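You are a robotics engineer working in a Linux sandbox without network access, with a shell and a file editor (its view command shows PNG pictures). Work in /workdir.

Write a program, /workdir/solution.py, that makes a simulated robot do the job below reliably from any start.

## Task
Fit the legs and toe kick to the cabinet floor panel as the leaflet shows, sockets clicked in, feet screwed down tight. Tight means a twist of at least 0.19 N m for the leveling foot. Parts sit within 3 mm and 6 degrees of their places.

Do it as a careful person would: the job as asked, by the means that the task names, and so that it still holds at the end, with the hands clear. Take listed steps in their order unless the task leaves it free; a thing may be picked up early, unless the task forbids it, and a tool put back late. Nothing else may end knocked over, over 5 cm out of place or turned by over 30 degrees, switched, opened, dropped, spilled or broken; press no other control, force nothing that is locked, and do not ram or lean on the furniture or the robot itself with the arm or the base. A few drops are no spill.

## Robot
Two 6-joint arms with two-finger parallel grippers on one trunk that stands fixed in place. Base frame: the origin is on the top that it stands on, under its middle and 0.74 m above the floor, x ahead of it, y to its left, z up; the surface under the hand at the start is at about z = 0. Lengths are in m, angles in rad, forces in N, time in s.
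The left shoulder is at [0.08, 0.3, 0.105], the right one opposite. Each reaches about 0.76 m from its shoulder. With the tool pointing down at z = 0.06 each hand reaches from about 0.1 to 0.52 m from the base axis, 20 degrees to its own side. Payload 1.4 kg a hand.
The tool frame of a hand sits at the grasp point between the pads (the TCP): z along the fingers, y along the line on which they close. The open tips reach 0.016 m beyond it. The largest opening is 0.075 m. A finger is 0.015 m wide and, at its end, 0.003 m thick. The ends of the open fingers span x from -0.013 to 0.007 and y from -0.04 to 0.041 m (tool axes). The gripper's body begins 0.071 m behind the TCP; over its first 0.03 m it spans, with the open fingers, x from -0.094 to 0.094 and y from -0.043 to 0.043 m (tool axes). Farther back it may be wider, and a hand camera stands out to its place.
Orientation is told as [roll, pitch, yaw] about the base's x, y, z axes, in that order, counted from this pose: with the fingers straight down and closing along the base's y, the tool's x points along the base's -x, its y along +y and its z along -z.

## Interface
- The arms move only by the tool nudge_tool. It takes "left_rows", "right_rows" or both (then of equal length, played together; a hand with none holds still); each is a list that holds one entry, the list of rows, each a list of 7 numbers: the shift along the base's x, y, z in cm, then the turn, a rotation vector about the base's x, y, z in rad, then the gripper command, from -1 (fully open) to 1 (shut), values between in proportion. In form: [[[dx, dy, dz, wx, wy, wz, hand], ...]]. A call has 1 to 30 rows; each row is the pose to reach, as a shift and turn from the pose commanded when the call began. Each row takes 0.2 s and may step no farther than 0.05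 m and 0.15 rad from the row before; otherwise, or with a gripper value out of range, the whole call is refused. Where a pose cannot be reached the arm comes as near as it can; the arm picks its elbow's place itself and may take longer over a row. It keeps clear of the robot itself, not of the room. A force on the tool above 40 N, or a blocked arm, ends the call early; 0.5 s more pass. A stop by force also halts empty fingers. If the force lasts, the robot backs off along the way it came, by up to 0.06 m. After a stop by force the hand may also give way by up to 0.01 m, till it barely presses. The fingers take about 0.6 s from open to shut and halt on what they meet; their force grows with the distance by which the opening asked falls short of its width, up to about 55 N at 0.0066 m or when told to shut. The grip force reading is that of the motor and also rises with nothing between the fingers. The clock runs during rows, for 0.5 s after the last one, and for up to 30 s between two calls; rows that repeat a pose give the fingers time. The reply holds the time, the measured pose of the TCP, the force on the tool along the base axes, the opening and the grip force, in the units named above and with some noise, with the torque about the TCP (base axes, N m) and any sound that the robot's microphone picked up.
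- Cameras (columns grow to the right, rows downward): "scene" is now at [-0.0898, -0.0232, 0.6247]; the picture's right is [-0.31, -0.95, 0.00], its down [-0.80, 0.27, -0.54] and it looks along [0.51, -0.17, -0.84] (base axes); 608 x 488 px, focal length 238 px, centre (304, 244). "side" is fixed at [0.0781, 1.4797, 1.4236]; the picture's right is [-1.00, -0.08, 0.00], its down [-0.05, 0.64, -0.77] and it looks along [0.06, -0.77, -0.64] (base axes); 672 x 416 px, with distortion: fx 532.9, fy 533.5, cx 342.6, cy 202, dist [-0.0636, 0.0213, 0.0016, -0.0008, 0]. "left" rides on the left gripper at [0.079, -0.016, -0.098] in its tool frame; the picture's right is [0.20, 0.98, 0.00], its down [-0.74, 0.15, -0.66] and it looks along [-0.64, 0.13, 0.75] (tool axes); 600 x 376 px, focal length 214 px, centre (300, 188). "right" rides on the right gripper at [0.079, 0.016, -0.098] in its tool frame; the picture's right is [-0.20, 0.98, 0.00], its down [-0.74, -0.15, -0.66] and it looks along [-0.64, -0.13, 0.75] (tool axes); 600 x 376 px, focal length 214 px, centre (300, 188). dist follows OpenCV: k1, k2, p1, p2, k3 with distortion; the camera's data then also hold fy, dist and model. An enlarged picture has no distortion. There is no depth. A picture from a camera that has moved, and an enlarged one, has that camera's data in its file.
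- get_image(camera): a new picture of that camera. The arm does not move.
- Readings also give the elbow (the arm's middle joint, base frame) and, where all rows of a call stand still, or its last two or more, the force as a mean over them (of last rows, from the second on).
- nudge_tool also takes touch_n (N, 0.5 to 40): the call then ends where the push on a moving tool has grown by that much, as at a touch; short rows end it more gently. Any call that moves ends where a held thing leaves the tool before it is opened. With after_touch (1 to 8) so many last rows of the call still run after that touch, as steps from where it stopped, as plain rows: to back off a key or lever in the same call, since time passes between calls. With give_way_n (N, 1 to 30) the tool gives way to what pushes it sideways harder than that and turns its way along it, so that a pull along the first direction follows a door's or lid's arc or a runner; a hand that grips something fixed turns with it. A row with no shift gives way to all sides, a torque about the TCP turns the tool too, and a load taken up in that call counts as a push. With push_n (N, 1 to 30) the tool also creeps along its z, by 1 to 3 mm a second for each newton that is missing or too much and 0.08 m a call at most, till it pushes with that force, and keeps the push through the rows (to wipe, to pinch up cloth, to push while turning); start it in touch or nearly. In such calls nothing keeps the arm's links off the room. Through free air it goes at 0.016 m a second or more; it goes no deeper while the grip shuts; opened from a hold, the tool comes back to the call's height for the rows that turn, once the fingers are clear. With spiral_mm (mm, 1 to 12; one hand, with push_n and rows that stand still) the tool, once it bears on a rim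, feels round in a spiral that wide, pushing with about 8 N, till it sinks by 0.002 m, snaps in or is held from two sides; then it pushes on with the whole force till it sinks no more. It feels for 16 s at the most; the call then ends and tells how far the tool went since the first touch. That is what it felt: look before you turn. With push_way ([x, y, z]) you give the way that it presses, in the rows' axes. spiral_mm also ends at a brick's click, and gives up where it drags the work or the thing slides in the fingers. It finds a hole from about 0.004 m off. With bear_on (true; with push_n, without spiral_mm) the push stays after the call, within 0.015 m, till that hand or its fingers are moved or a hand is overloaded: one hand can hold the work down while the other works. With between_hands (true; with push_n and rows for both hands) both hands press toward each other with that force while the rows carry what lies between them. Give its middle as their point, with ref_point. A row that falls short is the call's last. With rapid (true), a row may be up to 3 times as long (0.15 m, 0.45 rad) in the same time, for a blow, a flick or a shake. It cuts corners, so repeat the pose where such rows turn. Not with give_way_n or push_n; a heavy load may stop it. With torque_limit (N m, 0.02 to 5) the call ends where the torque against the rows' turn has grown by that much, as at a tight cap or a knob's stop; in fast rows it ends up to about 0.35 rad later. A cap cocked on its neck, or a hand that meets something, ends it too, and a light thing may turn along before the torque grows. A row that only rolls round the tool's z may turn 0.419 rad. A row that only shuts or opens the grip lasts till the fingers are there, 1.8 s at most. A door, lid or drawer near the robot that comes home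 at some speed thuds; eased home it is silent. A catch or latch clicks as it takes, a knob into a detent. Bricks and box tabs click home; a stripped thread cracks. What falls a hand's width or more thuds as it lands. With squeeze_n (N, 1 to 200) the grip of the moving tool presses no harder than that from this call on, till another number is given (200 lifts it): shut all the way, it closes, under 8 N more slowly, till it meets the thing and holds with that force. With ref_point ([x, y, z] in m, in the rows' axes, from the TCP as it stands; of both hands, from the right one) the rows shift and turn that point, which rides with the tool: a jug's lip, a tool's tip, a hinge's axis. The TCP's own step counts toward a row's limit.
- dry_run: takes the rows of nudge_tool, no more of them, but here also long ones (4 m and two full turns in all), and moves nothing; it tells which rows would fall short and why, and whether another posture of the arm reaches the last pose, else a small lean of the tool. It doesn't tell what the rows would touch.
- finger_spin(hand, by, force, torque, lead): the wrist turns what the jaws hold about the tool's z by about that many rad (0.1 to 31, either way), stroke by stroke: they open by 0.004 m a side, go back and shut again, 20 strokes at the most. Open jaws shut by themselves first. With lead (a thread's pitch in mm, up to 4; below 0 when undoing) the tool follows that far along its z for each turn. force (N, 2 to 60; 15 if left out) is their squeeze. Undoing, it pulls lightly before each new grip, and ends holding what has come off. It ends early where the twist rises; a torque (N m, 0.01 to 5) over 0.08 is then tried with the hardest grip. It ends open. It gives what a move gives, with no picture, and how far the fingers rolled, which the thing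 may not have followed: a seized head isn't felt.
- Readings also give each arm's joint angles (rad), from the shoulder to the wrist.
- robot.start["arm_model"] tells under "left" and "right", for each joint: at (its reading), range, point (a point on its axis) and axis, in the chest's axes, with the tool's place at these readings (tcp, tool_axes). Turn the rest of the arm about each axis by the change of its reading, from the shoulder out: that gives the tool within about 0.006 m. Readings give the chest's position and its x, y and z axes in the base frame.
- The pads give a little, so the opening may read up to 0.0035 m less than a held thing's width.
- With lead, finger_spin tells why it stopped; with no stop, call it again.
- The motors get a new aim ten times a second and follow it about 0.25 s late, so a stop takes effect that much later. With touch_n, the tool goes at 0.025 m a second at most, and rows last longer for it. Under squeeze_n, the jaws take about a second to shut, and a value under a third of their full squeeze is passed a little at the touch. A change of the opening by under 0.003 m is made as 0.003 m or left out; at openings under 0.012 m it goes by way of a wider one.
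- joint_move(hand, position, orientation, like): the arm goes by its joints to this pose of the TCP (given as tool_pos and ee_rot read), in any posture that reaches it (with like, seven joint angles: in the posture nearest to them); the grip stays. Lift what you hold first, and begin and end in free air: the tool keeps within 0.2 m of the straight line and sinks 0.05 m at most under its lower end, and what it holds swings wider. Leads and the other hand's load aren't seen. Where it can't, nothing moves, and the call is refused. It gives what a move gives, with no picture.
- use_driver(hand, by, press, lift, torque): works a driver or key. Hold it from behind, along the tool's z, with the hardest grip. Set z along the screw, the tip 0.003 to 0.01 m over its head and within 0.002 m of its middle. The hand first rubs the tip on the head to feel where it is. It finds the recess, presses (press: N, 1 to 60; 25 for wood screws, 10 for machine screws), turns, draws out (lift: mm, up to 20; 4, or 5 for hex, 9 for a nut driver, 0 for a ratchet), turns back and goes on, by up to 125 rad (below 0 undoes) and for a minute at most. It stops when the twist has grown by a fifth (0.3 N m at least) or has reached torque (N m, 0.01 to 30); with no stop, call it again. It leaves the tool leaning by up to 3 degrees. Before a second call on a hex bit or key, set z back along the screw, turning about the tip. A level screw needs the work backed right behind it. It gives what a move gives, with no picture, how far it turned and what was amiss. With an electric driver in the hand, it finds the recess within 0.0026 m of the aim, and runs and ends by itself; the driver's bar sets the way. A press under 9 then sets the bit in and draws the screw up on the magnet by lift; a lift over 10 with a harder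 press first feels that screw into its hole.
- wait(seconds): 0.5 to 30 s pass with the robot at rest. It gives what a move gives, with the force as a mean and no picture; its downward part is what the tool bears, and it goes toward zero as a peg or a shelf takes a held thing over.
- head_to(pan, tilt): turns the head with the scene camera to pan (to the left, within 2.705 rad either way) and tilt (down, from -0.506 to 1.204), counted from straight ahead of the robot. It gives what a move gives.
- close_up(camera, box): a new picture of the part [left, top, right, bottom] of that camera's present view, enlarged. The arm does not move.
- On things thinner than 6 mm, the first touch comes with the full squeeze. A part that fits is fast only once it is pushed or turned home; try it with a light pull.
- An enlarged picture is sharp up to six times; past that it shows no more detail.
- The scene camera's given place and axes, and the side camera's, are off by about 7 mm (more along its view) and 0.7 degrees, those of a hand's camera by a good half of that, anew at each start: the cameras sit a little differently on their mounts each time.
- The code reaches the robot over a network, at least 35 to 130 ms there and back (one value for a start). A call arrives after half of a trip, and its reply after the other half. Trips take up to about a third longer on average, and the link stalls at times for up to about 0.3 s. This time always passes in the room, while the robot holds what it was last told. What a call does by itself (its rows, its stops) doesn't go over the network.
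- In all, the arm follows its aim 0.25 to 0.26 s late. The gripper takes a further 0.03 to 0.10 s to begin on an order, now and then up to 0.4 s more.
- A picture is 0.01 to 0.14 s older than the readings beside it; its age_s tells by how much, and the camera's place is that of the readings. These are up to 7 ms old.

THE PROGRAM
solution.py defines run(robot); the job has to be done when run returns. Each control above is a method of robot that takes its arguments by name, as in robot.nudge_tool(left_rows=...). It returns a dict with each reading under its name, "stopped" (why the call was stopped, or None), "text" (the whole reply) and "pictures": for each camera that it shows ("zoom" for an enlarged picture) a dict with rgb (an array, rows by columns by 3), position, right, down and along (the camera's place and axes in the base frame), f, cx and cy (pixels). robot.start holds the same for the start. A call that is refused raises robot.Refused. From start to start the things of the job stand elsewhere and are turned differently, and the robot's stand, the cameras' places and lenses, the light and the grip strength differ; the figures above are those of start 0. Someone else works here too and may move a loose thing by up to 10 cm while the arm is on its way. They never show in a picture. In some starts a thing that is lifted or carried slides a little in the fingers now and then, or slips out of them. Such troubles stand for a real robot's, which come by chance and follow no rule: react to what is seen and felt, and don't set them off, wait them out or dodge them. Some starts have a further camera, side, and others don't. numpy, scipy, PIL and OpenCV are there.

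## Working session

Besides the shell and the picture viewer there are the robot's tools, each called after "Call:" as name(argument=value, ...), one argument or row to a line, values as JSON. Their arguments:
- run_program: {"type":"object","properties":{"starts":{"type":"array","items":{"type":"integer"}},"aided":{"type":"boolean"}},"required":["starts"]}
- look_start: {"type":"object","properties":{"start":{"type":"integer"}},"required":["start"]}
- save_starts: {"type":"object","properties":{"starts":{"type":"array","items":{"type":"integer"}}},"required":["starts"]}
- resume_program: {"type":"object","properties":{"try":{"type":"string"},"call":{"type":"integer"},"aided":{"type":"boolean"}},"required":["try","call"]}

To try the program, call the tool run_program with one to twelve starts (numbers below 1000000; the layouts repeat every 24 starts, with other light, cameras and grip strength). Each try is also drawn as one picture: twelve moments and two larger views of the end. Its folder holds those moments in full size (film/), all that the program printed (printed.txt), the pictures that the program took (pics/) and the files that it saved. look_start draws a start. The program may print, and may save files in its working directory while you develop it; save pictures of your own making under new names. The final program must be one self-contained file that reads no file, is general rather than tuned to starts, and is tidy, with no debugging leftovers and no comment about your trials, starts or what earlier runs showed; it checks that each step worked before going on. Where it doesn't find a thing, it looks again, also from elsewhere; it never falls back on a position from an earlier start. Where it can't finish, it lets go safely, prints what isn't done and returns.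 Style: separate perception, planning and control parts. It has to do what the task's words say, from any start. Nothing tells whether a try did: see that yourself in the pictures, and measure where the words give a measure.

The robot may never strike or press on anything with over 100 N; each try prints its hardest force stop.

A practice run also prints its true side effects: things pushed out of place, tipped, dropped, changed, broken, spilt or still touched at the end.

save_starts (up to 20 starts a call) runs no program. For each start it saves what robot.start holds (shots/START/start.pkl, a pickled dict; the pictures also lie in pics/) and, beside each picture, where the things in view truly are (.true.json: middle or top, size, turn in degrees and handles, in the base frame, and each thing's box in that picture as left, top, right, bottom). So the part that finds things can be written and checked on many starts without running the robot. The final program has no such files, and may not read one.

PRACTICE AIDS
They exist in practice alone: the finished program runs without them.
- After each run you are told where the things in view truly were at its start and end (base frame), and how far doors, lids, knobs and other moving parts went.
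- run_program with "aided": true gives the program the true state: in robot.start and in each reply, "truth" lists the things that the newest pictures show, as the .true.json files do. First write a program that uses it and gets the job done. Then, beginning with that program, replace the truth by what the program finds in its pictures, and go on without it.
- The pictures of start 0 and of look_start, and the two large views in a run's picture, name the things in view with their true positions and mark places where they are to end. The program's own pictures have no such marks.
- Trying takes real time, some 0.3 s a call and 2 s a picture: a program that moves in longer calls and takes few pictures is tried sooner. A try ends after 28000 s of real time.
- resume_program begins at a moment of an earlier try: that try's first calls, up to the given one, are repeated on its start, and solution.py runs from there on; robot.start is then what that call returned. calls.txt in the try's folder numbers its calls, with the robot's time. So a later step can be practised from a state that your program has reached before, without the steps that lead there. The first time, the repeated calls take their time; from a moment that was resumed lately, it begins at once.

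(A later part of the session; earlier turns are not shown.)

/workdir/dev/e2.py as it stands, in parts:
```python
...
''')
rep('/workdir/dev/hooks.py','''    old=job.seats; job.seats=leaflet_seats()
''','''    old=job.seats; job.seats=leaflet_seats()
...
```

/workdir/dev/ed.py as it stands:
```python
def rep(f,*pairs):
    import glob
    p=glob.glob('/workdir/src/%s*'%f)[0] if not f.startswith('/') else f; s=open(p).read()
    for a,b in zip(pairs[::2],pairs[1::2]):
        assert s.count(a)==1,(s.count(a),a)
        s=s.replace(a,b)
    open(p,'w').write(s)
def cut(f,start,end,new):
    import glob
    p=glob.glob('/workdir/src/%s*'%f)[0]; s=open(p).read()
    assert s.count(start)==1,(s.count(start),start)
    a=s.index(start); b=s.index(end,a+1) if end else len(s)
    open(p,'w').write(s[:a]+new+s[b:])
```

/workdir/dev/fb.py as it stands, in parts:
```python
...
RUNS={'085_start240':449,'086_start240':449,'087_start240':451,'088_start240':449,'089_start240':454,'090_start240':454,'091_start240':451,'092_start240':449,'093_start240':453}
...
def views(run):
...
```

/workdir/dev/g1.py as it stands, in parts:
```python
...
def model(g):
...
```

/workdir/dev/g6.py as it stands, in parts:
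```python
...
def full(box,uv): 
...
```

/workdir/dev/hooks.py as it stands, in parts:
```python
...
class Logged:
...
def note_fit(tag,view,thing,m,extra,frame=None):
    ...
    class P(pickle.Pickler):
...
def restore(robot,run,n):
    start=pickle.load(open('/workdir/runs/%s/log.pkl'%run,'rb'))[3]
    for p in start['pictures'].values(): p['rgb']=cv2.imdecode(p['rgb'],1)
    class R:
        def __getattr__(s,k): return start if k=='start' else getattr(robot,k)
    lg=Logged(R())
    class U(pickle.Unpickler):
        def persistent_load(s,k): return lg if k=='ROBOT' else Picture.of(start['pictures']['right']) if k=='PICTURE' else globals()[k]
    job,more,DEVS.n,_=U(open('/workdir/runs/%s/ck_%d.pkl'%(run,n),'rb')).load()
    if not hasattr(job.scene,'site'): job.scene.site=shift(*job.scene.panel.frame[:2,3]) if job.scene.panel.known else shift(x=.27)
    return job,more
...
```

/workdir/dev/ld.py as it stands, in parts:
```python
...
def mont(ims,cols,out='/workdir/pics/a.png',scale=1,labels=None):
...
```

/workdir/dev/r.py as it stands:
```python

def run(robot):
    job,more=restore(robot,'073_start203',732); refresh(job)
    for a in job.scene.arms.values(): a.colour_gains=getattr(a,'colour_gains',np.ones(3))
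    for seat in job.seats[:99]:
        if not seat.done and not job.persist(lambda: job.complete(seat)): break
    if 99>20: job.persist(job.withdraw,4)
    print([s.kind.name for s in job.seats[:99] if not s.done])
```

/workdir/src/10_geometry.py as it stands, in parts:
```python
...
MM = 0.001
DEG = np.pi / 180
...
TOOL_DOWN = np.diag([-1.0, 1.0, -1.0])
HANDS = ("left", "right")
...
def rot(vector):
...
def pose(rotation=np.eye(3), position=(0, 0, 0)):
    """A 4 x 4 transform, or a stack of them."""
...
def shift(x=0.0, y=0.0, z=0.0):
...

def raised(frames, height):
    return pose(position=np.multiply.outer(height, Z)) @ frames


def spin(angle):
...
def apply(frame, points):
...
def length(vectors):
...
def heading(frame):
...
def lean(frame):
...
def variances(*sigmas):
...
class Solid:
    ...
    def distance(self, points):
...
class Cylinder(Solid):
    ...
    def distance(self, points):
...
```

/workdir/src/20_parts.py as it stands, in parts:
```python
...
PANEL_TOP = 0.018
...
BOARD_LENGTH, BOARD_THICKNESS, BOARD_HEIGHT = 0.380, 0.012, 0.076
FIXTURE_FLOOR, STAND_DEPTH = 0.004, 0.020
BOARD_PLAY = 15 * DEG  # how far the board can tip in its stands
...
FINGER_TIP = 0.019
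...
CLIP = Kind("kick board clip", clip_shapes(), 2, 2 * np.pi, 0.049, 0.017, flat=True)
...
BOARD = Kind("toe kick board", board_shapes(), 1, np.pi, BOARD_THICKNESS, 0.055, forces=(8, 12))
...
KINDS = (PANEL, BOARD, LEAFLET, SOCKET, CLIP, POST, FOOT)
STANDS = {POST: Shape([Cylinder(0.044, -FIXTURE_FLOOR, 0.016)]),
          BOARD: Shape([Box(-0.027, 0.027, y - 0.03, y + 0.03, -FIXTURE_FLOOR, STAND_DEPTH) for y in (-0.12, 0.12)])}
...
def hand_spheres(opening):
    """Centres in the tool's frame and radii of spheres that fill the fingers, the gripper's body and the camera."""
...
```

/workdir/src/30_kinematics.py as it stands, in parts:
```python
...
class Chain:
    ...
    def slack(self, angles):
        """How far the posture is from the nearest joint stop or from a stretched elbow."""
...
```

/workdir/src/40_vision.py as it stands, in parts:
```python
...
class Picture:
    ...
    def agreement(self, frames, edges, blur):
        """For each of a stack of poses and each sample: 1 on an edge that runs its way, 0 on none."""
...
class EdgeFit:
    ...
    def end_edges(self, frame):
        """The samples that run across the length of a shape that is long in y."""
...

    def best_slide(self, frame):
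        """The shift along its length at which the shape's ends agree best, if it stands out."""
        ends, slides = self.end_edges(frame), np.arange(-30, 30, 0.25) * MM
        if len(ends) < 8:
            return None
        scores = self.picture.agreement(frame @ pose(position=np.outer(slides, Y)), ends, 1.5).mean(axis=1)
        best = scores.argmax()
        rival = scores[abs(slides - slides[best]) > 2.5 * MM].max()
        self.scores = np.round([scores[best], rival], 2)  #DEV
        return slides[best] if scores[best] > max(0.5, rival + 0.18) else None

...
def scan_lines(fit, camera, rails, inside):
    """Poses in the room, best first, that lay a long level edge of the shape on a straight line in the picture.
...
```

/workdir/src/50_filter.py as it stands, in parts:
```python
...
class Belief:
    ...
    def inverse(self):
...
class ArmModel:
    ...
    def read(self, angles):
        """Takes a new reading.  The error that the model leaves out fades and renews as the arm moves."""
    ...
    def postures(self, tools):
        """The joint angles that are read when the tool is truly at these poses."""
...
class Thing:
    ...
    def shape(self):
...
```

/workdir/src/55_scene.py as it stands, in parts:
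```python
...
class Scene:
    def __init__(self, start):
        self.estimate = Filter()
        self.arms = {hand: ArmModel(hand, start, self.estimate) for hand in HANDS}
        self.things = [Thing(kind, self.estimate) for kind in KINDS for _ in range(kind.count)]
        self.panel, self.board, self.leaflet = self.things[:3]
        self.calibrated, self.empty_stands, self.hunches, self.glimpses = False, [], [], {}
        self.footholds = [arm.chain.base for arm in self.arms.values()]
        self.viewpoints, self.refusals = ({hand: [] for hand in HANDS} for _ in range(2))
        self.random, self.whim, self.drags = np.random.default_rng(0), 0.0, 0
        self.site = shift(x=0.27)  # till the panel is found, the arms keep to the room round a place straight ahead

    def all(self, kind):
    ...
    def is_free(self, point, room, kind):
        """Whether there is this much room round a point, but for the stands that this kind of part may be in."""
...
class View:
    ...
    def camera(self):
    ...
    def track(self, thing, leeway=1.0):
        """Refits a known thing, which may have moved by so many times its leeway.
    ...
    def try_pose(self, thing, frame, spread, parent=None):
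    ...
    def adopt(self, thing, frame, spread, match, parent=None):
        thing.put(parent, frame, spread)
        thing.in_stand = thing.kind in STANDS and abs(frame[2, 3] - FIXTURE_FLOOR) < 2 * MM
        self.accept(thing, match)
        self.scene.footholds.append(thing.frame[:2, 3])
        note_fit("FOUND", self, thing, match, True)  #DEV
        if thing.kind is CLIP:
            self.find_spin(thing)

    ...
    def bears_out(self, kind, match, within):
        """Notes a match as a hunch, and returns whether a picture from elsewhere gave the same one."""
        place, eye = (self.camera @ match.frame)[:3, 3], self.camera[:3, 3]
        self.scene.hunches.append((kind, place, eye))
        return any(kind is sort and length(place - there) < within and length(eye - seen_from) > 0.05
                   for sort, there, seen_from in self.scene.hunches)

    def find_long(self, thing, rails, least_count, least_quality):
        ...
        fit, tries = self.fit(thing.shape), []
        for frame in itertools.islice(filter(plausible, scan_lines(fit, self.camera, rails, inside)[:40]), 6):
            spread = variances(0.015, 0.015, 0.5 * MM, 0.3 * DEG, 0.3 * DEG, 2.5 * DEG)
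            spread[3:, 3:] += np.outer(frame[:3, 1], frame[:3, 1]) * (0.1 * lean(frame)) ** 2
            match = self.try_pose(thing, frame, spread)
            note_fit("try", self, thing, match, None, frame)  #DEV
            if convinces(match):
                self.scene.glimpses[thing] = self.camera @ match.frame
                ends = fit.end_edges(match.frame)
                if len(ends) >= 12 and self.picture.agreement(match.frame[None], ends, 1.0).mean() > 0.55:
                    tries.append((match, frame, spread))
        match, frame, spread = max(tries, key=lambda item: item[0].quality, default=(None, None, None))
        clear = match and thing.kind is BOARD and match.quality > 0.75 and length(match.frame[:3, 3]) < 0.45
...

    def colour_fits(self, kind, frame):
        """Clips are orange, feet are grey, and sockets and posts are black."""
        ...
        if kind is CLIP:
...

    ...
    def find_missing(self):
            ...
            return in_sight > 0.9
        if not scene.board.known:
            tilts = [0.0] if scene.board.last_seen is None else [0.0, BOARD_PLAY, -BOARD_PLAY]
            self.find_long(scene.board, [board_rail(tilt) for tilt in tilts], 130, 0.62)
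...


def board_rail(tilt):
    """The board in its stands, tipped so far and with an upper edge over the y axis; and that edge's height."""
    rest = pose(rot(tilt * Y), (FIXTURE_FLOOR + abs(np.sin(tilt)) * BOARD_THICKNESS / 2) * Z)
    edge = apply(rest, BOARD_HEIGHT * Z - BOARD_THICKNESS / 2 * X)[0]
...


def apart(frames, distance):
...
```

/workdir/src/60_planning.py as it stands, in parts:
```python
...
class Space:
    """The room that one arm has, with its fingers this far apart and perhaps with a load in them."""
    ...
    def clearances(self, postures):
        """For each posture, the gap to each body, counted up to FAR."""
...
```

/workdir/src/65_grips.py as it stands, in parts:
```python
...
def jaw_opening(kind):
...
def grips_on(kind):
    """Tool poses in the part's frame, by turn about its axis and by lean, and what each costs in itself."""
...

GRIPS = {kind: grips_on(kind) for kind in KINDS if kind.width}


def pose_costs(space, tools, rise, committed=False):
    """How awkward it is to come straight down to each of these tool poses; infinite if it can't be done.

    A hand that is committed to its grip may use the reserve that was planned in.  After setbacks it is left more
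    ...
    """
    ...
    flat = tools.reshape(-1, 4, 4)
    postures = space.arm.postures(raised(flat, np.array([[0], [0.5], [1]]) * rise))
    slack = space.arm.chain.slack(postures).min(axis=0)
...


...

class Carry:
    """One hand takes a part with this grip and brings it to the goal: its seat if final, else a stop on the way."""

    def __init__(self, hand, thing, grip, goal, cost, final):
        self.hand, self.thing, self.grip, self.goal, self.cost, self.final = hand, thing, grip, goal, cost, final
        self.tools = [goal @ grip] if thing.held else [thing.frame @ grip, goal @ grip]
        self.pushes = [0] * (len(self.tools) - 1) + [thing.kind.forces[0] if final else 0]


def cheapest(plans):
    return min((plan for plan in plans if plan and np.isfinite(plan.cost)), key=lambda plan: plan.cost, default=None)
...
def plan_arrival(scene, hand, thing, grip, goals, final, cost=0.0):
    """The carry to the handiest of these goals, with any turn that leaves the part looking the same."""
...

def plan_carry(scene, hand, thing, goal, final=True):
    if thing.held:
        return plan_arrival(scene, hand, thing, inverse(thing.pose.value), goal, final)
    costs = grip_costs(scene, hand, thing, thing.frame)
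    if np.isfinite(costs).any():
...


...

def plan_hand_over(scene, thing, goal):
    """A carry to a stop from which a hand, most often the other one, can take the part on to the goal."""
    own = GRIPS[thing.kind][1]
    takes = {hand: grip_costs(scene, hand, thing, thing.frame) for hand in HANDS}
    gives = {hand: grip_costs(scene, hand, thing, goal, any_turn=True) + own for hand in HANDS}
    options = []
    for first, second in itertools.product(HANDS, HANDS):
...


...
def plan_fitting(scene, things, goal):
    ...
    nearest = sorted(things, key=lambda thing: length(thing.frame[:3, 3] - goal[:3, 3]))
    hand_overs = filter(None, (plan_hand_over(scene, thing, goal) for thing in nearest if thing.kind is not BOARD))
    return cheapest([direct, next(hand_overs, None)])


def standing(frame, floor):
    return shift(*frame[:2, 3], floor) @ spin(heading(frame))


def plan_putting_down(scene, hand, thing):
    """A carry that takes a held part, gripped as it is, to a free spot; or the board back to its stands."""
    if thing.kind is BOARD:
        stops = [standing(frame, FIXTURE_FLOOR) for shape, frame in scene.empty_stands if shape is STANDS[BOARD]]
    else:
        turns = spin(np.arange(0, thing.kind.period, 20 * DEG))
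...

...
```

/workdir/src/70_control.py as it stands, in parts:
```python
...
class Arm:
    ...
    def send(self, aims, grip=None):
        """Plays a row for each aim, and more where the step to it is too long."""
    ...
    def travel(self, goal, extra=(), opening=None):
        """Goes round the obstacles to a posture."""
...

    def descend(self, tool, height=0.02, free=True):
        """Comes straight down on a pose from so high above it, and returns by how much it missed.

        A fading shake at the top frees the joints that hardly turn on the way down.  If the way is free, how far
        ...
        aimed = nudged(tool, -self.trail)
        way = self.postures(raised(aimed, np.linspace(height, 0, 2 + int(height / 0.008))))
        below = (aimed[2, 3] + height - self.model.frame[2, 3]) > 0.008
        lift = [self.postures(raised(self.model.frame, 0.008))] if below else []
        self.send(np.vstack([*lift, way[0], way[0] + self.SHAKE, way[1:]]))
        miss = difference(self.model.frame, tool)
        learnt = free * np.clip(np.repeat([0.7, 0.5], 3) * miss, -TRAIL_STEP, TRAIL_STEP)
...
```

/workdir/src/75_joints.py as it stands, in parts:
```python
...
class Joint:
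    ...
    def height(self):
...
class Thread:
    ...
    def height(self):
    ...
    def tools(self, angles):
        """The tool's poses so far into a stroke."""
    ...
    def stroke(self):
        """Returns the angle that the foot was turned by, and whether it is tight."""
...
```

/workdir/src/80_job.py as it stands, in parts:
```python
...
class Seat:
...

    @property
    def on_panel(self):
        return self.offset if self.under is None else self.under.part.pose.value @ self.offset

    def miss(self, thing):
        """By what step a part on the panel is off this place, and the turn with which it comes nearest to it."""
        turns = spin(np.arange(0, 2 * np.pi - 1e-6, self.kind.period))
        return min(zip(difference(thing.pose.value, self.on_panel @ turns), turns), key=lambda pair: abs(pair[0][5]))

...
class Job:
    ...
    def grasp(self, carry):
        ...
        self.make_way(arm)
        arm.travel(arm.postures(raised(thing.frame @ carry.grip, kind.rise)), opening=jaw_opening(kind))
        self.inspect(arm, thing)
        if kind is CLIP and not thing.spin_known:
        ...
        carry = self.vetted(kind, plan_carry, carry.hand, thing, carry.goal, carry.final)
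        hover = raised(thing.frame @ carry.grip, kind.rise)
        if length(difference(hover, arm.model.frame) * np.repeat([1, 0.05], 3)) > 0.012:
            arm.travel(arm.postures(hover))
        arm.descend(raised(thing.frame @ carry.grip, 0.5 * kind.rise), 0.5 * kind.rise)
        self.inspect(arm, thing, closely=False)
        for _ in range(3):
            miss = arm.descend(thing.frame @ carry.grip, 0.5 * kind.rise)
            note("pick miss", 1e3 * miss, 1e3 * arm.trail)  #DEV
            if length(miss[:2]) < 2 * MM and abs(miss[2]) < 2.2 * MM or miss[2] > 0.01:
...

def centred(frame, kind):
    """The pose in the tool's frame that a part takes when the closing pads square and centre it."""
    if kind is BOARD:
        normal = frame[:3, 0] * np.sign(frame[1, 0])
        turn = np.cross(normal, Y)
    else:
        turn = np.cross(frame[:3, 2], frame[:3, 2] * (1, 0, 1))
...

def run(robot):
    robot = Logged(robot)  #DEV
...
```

```bash
cd /workdir/dev && cat > t4.py <<'E'
from ed import *
rep('10','''def raised(frames, height):
    return pose(position=np.multiply.outer(height, Z)) @ frames
''','''def raised(frames, height, way=Z):
    return pose(position=np.multiply.outer(height, way)) @ frames
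''')
rep('50','''    @property
    def on_edge(self):
        return lean(self.frame) > 60 * DEG
''','''    @property
    def on_edge(self):
        return self.kind is CLIP and lean(self.frame) > 60 * DEG

    @property
    def toppled(self):
        return self.kind is BOARD and not self.held and lean(self.frame) > BOARD_PLAY + 5 * DEG
''')
rep('55','''        thing.in_stand = thing.kind in STANDS and abs(frame[2, 3] - FIXTURE_FLOOR) < 2 * MM
''','''        thing.in_stand = thing.kind in STANDS and thing.dropped_at is None and abs(frame[2, 3] - FIXTURE_FLOOR) < 2 * MM
''','''        place, eye = (self.camera @ match.frame)[:3, 3], self.camera[:3, 3]
''','''        place, eye = apply(self.camera @ match.frame, kind.shape.middle * (kind is BOARD))[0], self.camera[:3, 3]
''','''    def colour_fits(self''','''    def find_dropped_board(self):
        """Near where it fell, the board may lie tipped any way, on the table or on what stands there."""
        board, scene = self.scene.board, self.scene
        fit, spine, tries = self.fit(board.shape), BOARD.shape.middle + np.outer(np.linspace(-0.17, 0.17, 7), Y), []
        rails = [board_rail(tilt, floor) for tilt in np.arange(0, 91, 10) * DEG for floor in (2 * MM, PANEL_TOP)]
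        frames = scan_lines(fit, self.camera, rails, lambda point: length(point[:2] - board.dropped_at) < 0.35)[:200]
        frames = [frame for frame in frames if all(scene.is_free(point, 0.0, BOARD) for point in apply(frame, spine))]
        for frame in apart(frames, 0.015)[:8]:
            spread = variances(0.01, 0.01, 6 * MM, [2.5 * DEG] * 3)
            spread[3:, 3:] += np.outer(frame[:3, 1], frame[:3, 1]) * (5.5 * DEG) ** 2
            match = self.try_pose(board, frame, spread)
            note_fit("try", self, board, match, match and round(fit.end_quality(match.frame), 2), frame)  #DEV
            if match and match.count > 110 and match.quality > 0.72 and length(match.frame[:3, 3]) < 0.45:
                scene.glimpses[board], ends = self.camera @ match.frame, fit.end_quality(match.frame)
                tries += [(match.quality + 0.3 * ends, match, frame, spread)] if ends > 0.6 else []
        _, match, frame, spread = max(tries, key=lambda item: item[0], default=[None] * 4)
        if match and self.bears_out(BOARD, match, 0.015):
            self.adopt(board, frame, spread, match)

    def colour_fits(self''','''                ends = fit.end_edges(match.frame)
                if len(ends) >= 12 and self.picture.agreement(match.frame[None], ends, 1.0).mean() > 0.55:
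''','''                if fit.end_quality(match.frame) > 0.55:
''','''        if not scene.board.known:
            tilts''','''        if not scene.board.known and scene.board.dropped_at is not None:
            self.find_dropped_board()
        elif not scene.board.known:
            tilts''','''def board_rail(tilt):
    """The board in its stands, tipped so far and with an upper edge over the y axis; and that edge's height."""
    rest = pose(rot(tilt * Y), (FIXTURE_FLOOR + abs''','''def board_rail(tilt, floor=FIXTURE_FLOOR):
    """The board on this floor, tipped so far and with an upper edge over the y axis; and that edge's height."""
    rest = pose(rot(tilt * Y), (floor + abs''')
rep('40','''    def best_slide(self''','''    def end_quality(self, frame):
        ends = self.end_edges(frame)
        return self.picture.agreement(frame[None], ends, 1.0).mean() if len(ends) >= 12 else 0.0

    def best_slide(self''')
rep('65','''def pose_costs(space, tools, rise, committed=False):
    """How awkward it is to come straight down to each of these tool poses; infinite if it can't be done.
''','''def pose_costs(space, tools, rise, committed=False, way=Z):
    """How awkward it is to come straight down this way to each of these tool poses; infinite if it can't be done.
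''','''raised(flat, np.array([[0], [0.5], [1]]) * rise))''','''raised(flat, np.array([[0], [0.5], [1]]) * rise, way))''',
'''GRIPS = {kind: grips_on(kind) for kind in KINDS if kind.width}
''','''def edge_grips(count=9000):
    """Grips anywhere along the board's upper edge, also shallow or askew ones, and what each costs in itself."""
    widest = np.array([0.012, 0.16, 0.011, 32 * DEG, 40 * DEG])
    draws = np.random.default_rng(0).uniform(-widest, widest, (count, 5))
    aside, along, shallow, askew, leaning = draws.T
    edge = pose(rot(np.outer(askew, Y)), np.c_[aside, along, np.full(count, BOARD_HEIGHT)])
    grips = edge @ spin(np.resize([-90, 90], count) * DEG) @ pose(position=np.outer(shallow - 0.026, Z))
    grips = grips @ pose(rot(np.outer(leaning, Y)) @ TOOL_DOWN) @ shift(z=-FINGER_TIP)
    spheres = hand_spheres(jaw_opening(BOARD))
    clear = (BOARD.shape.distance(apply(grips, spheres[:, :3])) - spheres[:, 3]).min(axis=1) > 3 * MM
    costs = (draws / widest) ** 2 @ (1, 12, 0, 4, 2) + (1 + shallow / widest[2]) ** 2
    return grips[clear], costs[clear]


GRIPS = {kind: grips_on(kind) for kind in KINDS if kind.width}
EDGE_GRIPS = edge_grips()
UPSIDE_DOWN = pose(rot(np.pi * Y), BOARD_HEIGHT * Z)
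''','''    """One hand takes a part with this grip and brings it to the goal: its seat if final, else a stop on the way."""

    def __init__(self, hand, thing, grip, goal, cost, final):
        self.hand, self.thing, self.grip, self.goal, self.cost, self.final = hand, thing, grip, goal, cost, final
''','''    """One hand takes a part with this grip and brings it to the goal: its seat if final, else a stop on the way.

    The hand comes down to the part from the given way.
    """

    def __init__(self, hand, thing, grip, goal, cost, final):
        self.hand, self.thing, self.grip, self.goal, self.cost, self.final = hand, thing, grip, goal, cost, final
        self.way = Z
''','''def plan_carry(scene, hand, thing, goal, final=True):
    if thing.held:
        return plan_arrival(scene, hand, thing, inverse(thing.pose.value), goal, final)
''','''def plan_raising(scene, hand, board, goal, final):
    """A carry that takes a toppled board by one of its long edges, coming along its faces."""
    space, options = Space(scene, hand, jaw_opening(BOARD), but=[board], alone=True), []
    for side in (pose(), UPSIDE_DOWN):
        (grips, own), frame = EDGE_GRIPS, board.frame @ side
        if frame[2, 2] > -0.3:
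            costs = own + pose_costs(space, frame @ grips, BOARD.rise, way=frame[:3, 2])
            costs += scene.random.uniform(0, scene.whim, len(costs))
            options += [(costs[k], side, grips[k]) for k in np.argsort(costs)[:30] if np.isfinite(costs[k])]
    for cost, side, grip in sorted(options, key=lambda option: option[0]):
        carry = plan_arrival(scene, hand, board, inverse(centred(inverse(grip), BOARD)), goal, final, cost)
        if carry:
            carry.grip, carry.way, carry.tools[0] = side @ grip, (board.frame @ side)[:3, 2], board.frame @ side @ grip
            return carry
    return None


def plan_carry(scene, hand, thing, goal, final=True):
    if thing.held:
        return plan_arrival(scene, hand, thing, inverse(thing.pose.value), goal, final)
    if thing.toppled:
        return plan_raising(scene, hand, thing, goal, final)
''','''    hand_overs = filter(None, (plan_hand_over(scene, thing, goal) for thing in nearest if thing.kind is not BOARD))
    return cheapest([direct, next(hand_overs, None)])


def standing(frame, floor):
    return shift(*frame[:2, 3], floor) @ spin(heading(frame))

''','''    return cheapest([direct, next(filter(None, (plan_hand_over(scene, thing, goal) for thing in nearest)), None)])

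''','''    """A carry to a stop from which a hand, most often the other one, can take the part on to the goal."""
''','''    """A carry to a stop from which a hand, most often the other one, can take the part on to the goal."""
    if thing.kind is BOARD:
        stops = board_stops(scene) if thing.dropped_at is not None else []
        return cheapest(plan_carry(scene, hand, thing, stop, final=False) for hand in HANDS for stop in stops[:1])
''','''        stops = [standing(frame, FIXTURE_FLOOR) for shape, frame in scene.empty_stands if shape is STANDS[BOARD]]
''','''        stops = board_stops(scene)
''','''def plan_hand_over(scene''','''def standing(frame, floor):
    return shift(*frame[:2, 3], floor) @ spin(heading(frame))


def board_stops(scene):
    return [standing(frame, FIXTURE_FLOOR) for shape, frame in scene.empty_stands if shape is STANDS[BOARD]]


def plan_hand_over(scene''')
s=open('/workdir/src/80_job.py').read(); a=s.index('def centred('); b=s.index('def run(robot)'); cen=s[a:b]
rep('80',cen,'')
rep('65','class Carry:',cen.replace('''        normal = frame[:3, 0] * np.sign(frame[1, 0])
        turn = np.cross(normal, Y)
''','''        frame = frame @ UPSIDE_DOWN if frame[2, 2] > 0 else frame
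        turn = np.cross(frame[:3, 0] * np.sign(frame[1, 0]), Y)
''')+'class Carry:')
rep('70','''    def descend(self, tool, height=0.02, free=True):
        """Comes straight down on a pose from so high above it, and returns by how much it missed.
''','''    def descend(self, tool, height=0.02, free=True, way=Z):
        """Comes straight down on a pose from so high above it along this way, and returns by how much it missed.
''','''        way = self.postures(raised(aimed, np.linspace(height, 0, 2 + int(height / 0.008))))
        below = (aimed[2, 3] + height - self.model.frame[2, 3]) > 0.008
        lift = [self.postures(raised(self.model.frame, 0.008))] if below else []
        self.send(np.vstack([*lift, way[0], way[0] + self.SHAKE, way[1:]]))
''','''        stroke = self.postures(raised(aimed, np.linspace(height, 0, 2 + int(height / 0.008)), way))
        below = (aimed - self.model.frame)[:3, 3] @ way + height > 0.008
        lift = [self.postures(raised(self.model.frame, 0.008, way))] if below else []
        self.send(np.vstack([*lift, stroke[0], stroke[0] + self.SHAKE, stroke[1:]]))
''')
rep('80','''        arm.travel(arm.postures(raised(thing.frame @ carry.grip, kind.rise)), opening=jaw_opening(kind))
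''','''        arm.travel(arm.postures(raised(thing.frame @ carry.grip, kind.rise, carry.way)), opening=jaw_opening(kind))
''','''        hover = raised(thing.frame @ carry.grip, kind.rise)
''','''        hover, half = raised(thing.frame @ carry.grip, kind.rise, carry.way), 0.5 * kind.rise
''','''        arm.descend(raised(thing.frame @ carry.grip, 0.5 * kind.rise), 0.5 * kind.rise)
''','''        arm.descend(raised(thing.frame @ carry.grip, half, carry.way), half, way=carry.way)
''','''            miss = arm.descend(thing.frame @ carry.grip, 0.5 * kind.rise)
''','''            miss = arm.descend(thing.frame @ carry.grip, half, way=carry.way)
''')
E
python t4.py && cat > fp.py <<'E'
from fb import *
for run in sys.argv[1:] or RUNS:
    for n,job,v,truth in views(run):
        sc=job.scene; b=sc.board
        if not b.known: v.find_dropped_board(); f=n
        else: v.track(b)
    if not b.known: print(run,'not found'); continue
    W=b.frame; print(run,'found',f,np.round(1e3*(apply(W,b.shape.middle)[0]-truth['centre'])),'tilt %.0f/%s'%(lean(W)/DEG,truth['tilt']),len(EDGE_GRIPS[0]))
    goal=sc.panel.frame@job.seats[10].on_panel
    for h in HANDS:
        for g,fin in ((goal,True),(board_stops(sc)[0],False)):
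            t=time.time(); c=plan_carry(sc,h,b,g,fin)
            if c: G=centred(inverse(c.grip),BOARD); print('   ',h,fin,'cost %.1f'%c.cost,'tool z',np.round(c.tools[0][:3,2],2),'tip',np.round(1e3*apply(c.grip,FINGER_TIP*Z)[0]),'askew %.0f'%(np.arccos(abs(c.grip[0,1]))/DEG),'%.1fs'%(time.time()-t))
E
(python fp.py 085_start240 086_start240 087_start240 088_start240 089_start240 > /tmp/fb1.txt 2>&1 &) ; python fp.py 090_start240 091_start240 092_start240 093_start240 > /tmp/fb2.txt 2>&1; sleep 15; cut -c1-170 /tmp/fb1.txt /tmp/fb2.txt
```

```text
085_start240 found 458 [15.  8.  2.] tilt 43/-1 3818
    left False cost 12.0 tool z [ 0.47  0.33 -0.82] tip [  4. -36.  47.] askew 27 0.0s
    right True cost 5.9 tool z [-0.24  0.68 -0.7 ] tip [-7. 34. 40.] askew 2 0.7s
    right False cost 6.6 tool z [ 0.39  0.76 -0.53] tip [ -5. -48.  52.] askew 8 1.5s
086_start240 found 455 [13.  8.  1.] tilt 47/47 3818
    right True cost 6.2 tool z [ 0.14  0.48 -0.86] tip [ 6. 55. 55.] askew 21 0.8s
    right False cost 7.0 tool z [ 0.24  0.8  -0.55] tip [  3. -66.  56.] askew 5 0.4s
087_start240 found 458 [16. 11.  1.] tilt 34/46 3818
    left True cost 13.5 tool z [-0.01 -0.61 -0.79] tip [ 3. 83. 57.] askew 26 0.1s
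    left False cost 12.3 tool z [-0.24 -0.56 -0.79] tip [  3. 106.  44.] askew 11 0.0s
088_start240 found 457 [14.  7.  0.] tilt 91/91 3818
089_start240 found 462 [14.  8.  1.] tilt 52/51 3818
    right True cost 7.8 tool z [ 0.3   0.69 -0.66] tip [-3. 62. 57.] askew 9 1.5s
    right False cost 6.7 tool z [ 0.23  0.73 -0.65] tip [ -2. -71.  50.] askew 6 0.9s
090_start240 not found
091_start240 found 461 [15.  7. -1.] tilt 89/87 3818
    left False cost 14.2 tool z [ 0.68 -0.62 -0.39] tip [  5. 103.  48.] askew 21 0.2s
092_start240 found 466 [17. 11.  4.] tilt 68/67 3818
093_start240 found 460 [16.  7.  1.] tilt 90/90 3818
```

```bash
cd /workdir/dev && cat > t5.py <<'E'
from ed import *
rep('55','''        place, eye = apply(self.camera @ match.frame, kind.shape.middle * (kind is BOARD))[0], self.camera[:3, 3]
''','''        place, eye = (self.camera @ match.frame)[:3, 3], self.camera[:3, 3]
''','''        if match and self.bears_out(BOARD, match, 0.015):
            self.adopt(board, frame, spread, match)
''','''        if match:
            corners, earlier = apply(self.camera @ match.frame, board.shape.corners), scene.board_hunches[:]
            scene.board_hunches.append(self.camera @ match.frame)
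            if any(board.shape.distance(apply(inverse(hunch), corners)).max() < 6 * MM for hunch in earlier):
                self.adopt(board, frame, spread, match)
''','''self.calibrated, self.empty_stands, self.hunches, self.glimpses = False, [], [], {}
''','''self.calibrated, self.empty_stands, self.hunches, self.board_hunches, self.glimpses = False, [], [], [], {}
''')
rep('/workdir/dev/hooks.py',"    if not hasattr(job.scene,'site')","    if not hasattr(job.scene,'board_hunches'): job.scene.board_hunches=[]\n    if not hasattr(job.scene,'site')")
E
python t5.py; cat > fw.py <<'E'
from fb import *
for run in sys.argv[1:] or RUNS:
    for n,job,v,truth in views(run):
        sc=job.scene; b=sc.board
        if not b.known: v.find_dropped_board(); f=n
        else: v.track(b)
    if not b.known: print(run,'not found'); continue
    W=b.frame; print(run,'found',f,np.round(1e3*(apply(W,b.shape.middle)[0]-truth['centre'])),'tilt %.0f/%s'%(lean(W)/DEG,truth['tilt']),'up',np.round(W[:3,2],2),np.round(1e3*apply(W,[[0,-.19,.076],[0,.19,.076],[0,-.19,0],[0,.19,0]])).astype(int).tolist())
    for h in HANDS:
        sp=Space(sc,h,0.036,but=[b],alone=True)
        for side in (pose(),UPSIDE_DOWN):
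            fr=W@side
            if fr[2,2]<-.3: continue
            T=fr@EDGE_GRIPS[0]; P=sp.arm.postures(raised(T,np.array([[0],[.5],[1]])*.045,fr[:3,2])); sl=sp.arm.chain.slack(P).min(0)
            ok=sl>0.06; g=sp.clearances(P[:,ok].reshape(-1,6)).reshape(3,ok.sum(),-1).min(0) if ok.any() else np.zeros((0,3))
            k=g.min(1).argmax() if ok.any() else 0
            print('   ',h,np.round(fr[:3,2],1),'reach',ok.sum(),'free',(g.min(1)>.001).sum(),'best gap',ok.any() and round(1e3*g.min(1)[k],1),ok.any() and g[k].argmin(), ok.any() and np.round(1e3*apply(EDGE_GRIPS[0][ok][k],FINGER_TIP*Z)[0]))
E
(python fw.py 087_start240 088_start240 090_start240 > /tmp/fb1.txt 2>&1 &) ; python fw.py 091_start240 092_start240 093_start240 > /tmp/fb2.txt 2>&1; sleep 5; cut -c1-190 /tmp/fb1.txt /tmp/fb2.txt; python - <<'E'
from ld import *
ims=[]
for r in ('087','088','090','091','092','093'):
    im=cv2.imread(f'/workdir/runs/{r}_start240/film.png')[...,::-1]; ims.append(np.ascontiguousarray(im[640:900,170:470]))
mont(ims,3,scale=1.7,labels=['087','088','090','091','092','093'])
E
```

```text
087_start240 found 460 [15. 11.  1.] tilt 45/46 up [0.7  0.11 0.7 ] [[535, -202, 58], [470, 173, 64], [482, -210, 5], [416, 164, 10]]
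    left [0.7 0.1 0.7] reach 8 free 7 best gap 27.8 23 [  0. 156.  59.]
    right [0.7 0.1 0.7] reach 0 free 0 best gap False False False
088_start240 found 457 [14.  7.  0.] tilt 91/91 up [-0.99  0.12 -0.01] [[297, 245, 7], [250, -130, 37], [372, 236, 8], [326, -140, 38]]
    left [-1.   0.1 -0. ] reach 454 free 0 best gap -5.5 23 [ 4. 18. 55.]
    left [ 1.  -0.1  0. ] reach 0 free 0 best gap False False False
    right [-1.   0.1 -0. ] reach 567 free 0 best gap -5.1 23 [ -3. -88.  59.]
    right [ 1.  -0.1  0. ] reach 0 free 0 best gap False False False
090_start240 not found
091_start240 found 463 [19.  5. -4.] tilt 89/87 up [-0.47  0.88  0.01] [[439, 203, 5], [104, 26, 37], [474, 135, 5], [139, -42, 36]]
    left [-0.5  0.9  0. ] reach 278 free 8 best gap 8.2 0 [  2. 104.  56.]
    left [ 0.5 -0.9 -0. ] reach 0 free 0 best gap False False False
    right [-0.5  0.9  0. ] reach 0 free 0 best gap False False False
    right [ 0.5 -0.9 -0. ] reach 636 free 0 best gap -4.7 3 [ -0. 143.  58.]
092_start240 found 466 [17. 11.  4.] tilt 68/67 up [0.91 0.13 0.38] [[558, -406, 41], [506, -30, 36], [488, -416, 11], [437, -39, 7]]
    left [0.9 0.1 0.4] reach 0 free 0 best gap False False False
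    right [0.9 0.1 0.4] reach 0 free 0 best gap False False False
093_start240 found 460 [16.  7.  1.] tilt 90/90 up [ 1.   -0.07  0.  ] [[328, -254, 25], [354, 125, 24], [253, -249, 25], [278, 130, 24]]
    left [ 1.  -0.1  0. ] reach 0 free 0 best gap False False False
    left [-1.   0.1 -0. ] reach 594 free 0 best gap -6.1 2 [ -0. 103.  61.]
    right [ 1.  -0.1  0. ] reach 0 free 0 best gap False False False
    right [-1.   0.1 -0. ] reach 507 free 0 best gap -9.8 3 [ 3. 63. 61.]
```

View /workdir/pics/a.png

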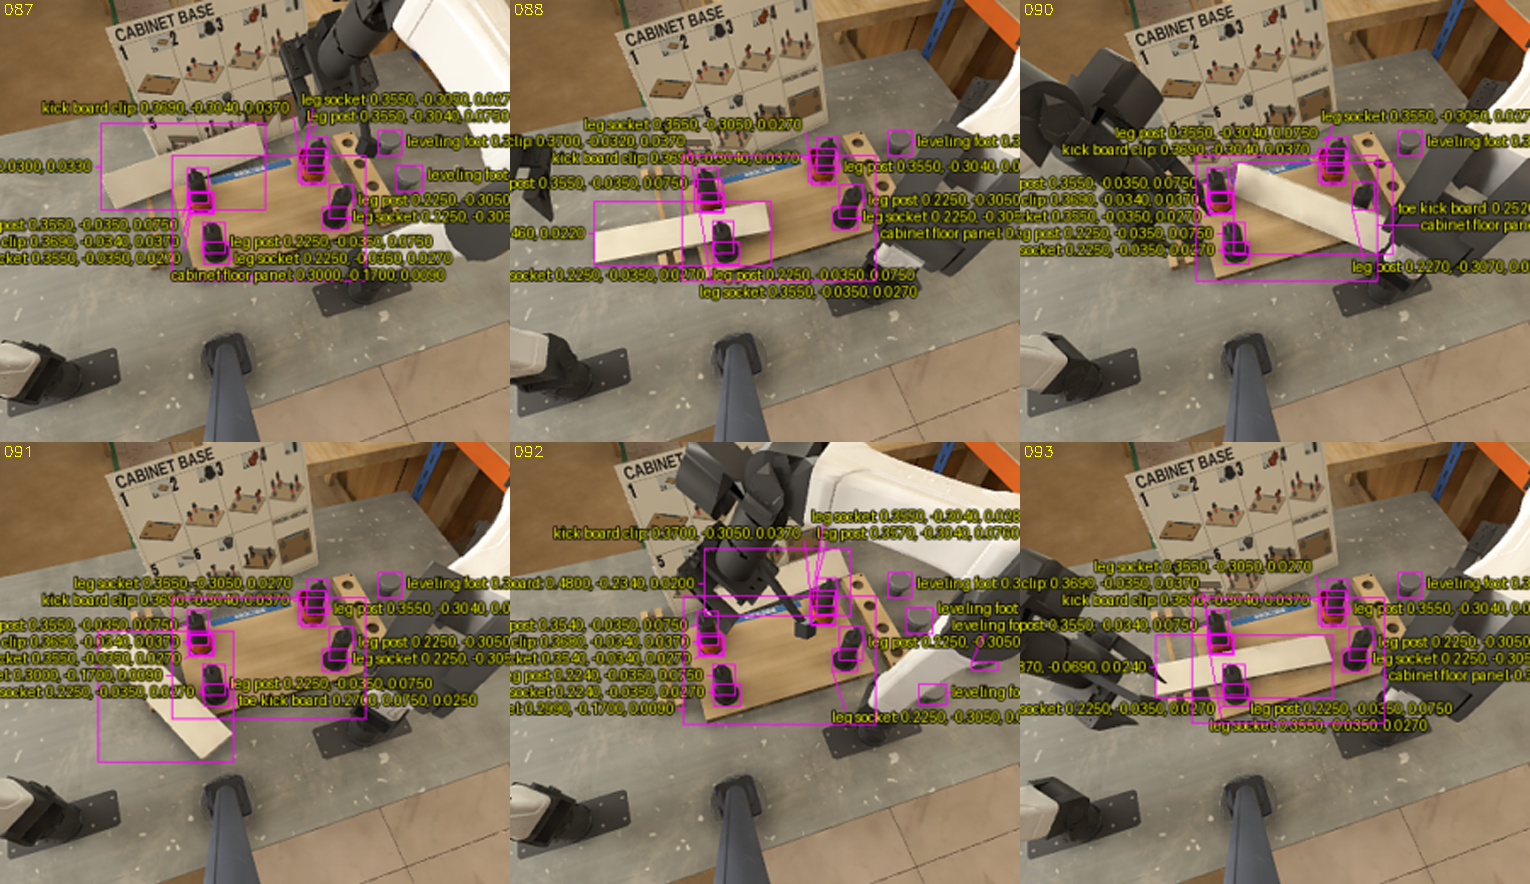

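```bash
cd /workdir; ls; ls dev; wc -l src/*.py; diff -r src_bak_13 src | wc -l; cat build.sh; cat dev/mkr.sh; cat dev/fall.py
```

```text
build.sh
dev
mont.py
pics
runs
shots
show.sh
solution.py
solution_final_059.py
solution_final_080.py
src
src_bak_0
src_bak_1
src_bak_10
src_bak_11
src_bak_12
src_bak_13
src_bak_2
src_bak_3
src_bak_4
src_bak_5
src_bak_6
src_bak_7
src_bak_8
src_bak_9
start0
tab.py
005_start1.pk
005_start3.pk
005_start7.pk
bt.py
cal1.py
ck.py
col.py
crop230.py
drop.py
e1.py
e2.py
e3.py
e4.py
ed.py
edge.py
ends.py
ends2.py
fall.py
fb.py
feas.py
feas2.py
fitpost.py
fp.py
fw.py
g1.py
g2.py
g3.py
g4.py
g5.py
g6.py
g7.py
g8.py
hooks.py
k1.py
k2.py
kin.py
ld.py
leanstat.py
logw.py
mkr.sh
mock.py
nfp.py
nfp2.py
o1.py
o2.py
r.py
replay.py
sc.pk
sc1.py
sc2.py
sc3.py
sc4.pk
sc4.py
sc5.py
st.py
st2.py
t0.py
t1.py
t10.py
t11.py
t12.py
t13.py
t14.py
t15.py
t2.py
t20.py
t21.py
t22.py
t3.py
t4.py
t5.py
t6.py
t7.py
t8.py
t9.py
top.py
tr.py
unused.py
v.py
vis0.py
wb.py
x.py
y.py
   225 src/10_geometry.py
   175 src/20_parts.py
    79 src/30_kinematics.py
   294 src/40_vision.py
   219 src/50_filter.py
   427 src/55_scene.py
   188 src/60_planning.py
   300 src/65_grips.py
   178 src/70_control.py
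   186 src/75_joints.py
   480 src/80_job.py
  2751 total
216
#!/bin/bash
# ./build.sh [final]
cd /workdir
if [ "$1" = final ]; then cat src/*.py | grep -v '#DEV' > solution.py; else cat src/*.py dev/hooks.py $1 > solution.py; fi
python -c "import ast;ast.parse(open('solution.py').read())" && wc -l solution.py
#!/bin/bash
# mkr.sh RUN CALL NSEATS
cat > /workdir/dev/r.py <<F

def run(robot):
    job,more=restore(robot,'$1',$2); refresh(job)
    for a in job.scene.arms.values(): a.colour_gains=getattr(a,'colour_gains',np.ones(3))
    for seat in job.seats[:${3:-99}]:
        if not seat.done and not job.persist(lambda: job.complete(seat)): break
    if ${3:-99}>20: job.persist(job.withdraw,4)
    print([s.kind.name for s in job.seats[:${3:-99}] if not s.done])
F
cd /workdir; ./build.sh dev/r.py

def let_fall(job,share):
    sc=job.scene; seat=job.seats[10]; job.fetch(seat); arm=job.arms[job.carry.hand]; job.make_way(arm)
    carry=job.vetted(BOARD,plan_carry,arm.hand,arm.load,sc.panel.frame@seat.on_panel)
    space=Space(sc,arm.hand,arm.model.opening,arm.load,slide=SLIDE)
    vias=space.path(arm.postures(raised(carry.goal,BOARD.rise)@carry.grip),sc.random)
    aims=arm.spaced(vias,0.035); k=max(1,int(round(share*len(aims))))
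    note('PATH',len(vias),len(aims),k,[np.round(1e3*(f@arm.load.pose.value)[:3,3]).astype(int).tolist() for f in arm.model.frames(np.array(vias))[0]])
    arm.send(aims[:k]); at=arm.load.frame
    arm.send(np.array([arm.aim]*4),grip_command(0.016)); arm.send(np.array([arm.aim]*4),1.0)
    print('let fall at',round(share,2),np.round(1e3*at[:3,3]).astype(int),round(heading(at)/DEG))
def run(robot):
    import os,re
    n=int(re.search(r'(\d+)_start',os.getcwd())[1]) if re.search(r'(\d+)_start',os.getcwd()) else int(time.time())
    job,more=restore(robot,'085_start240',429); refresh(job); job.scene.random=np.random.default_rng(n)
    let_fall(job,0.08+0.87*((n*0.618034)%1))
    checkpoint(job); job.recover(False)
    print([ {k:t[k] for k in t if k!='name'} for t in DEVS.truth if t['name']==BOARD.name], job.scene.board.known)
```

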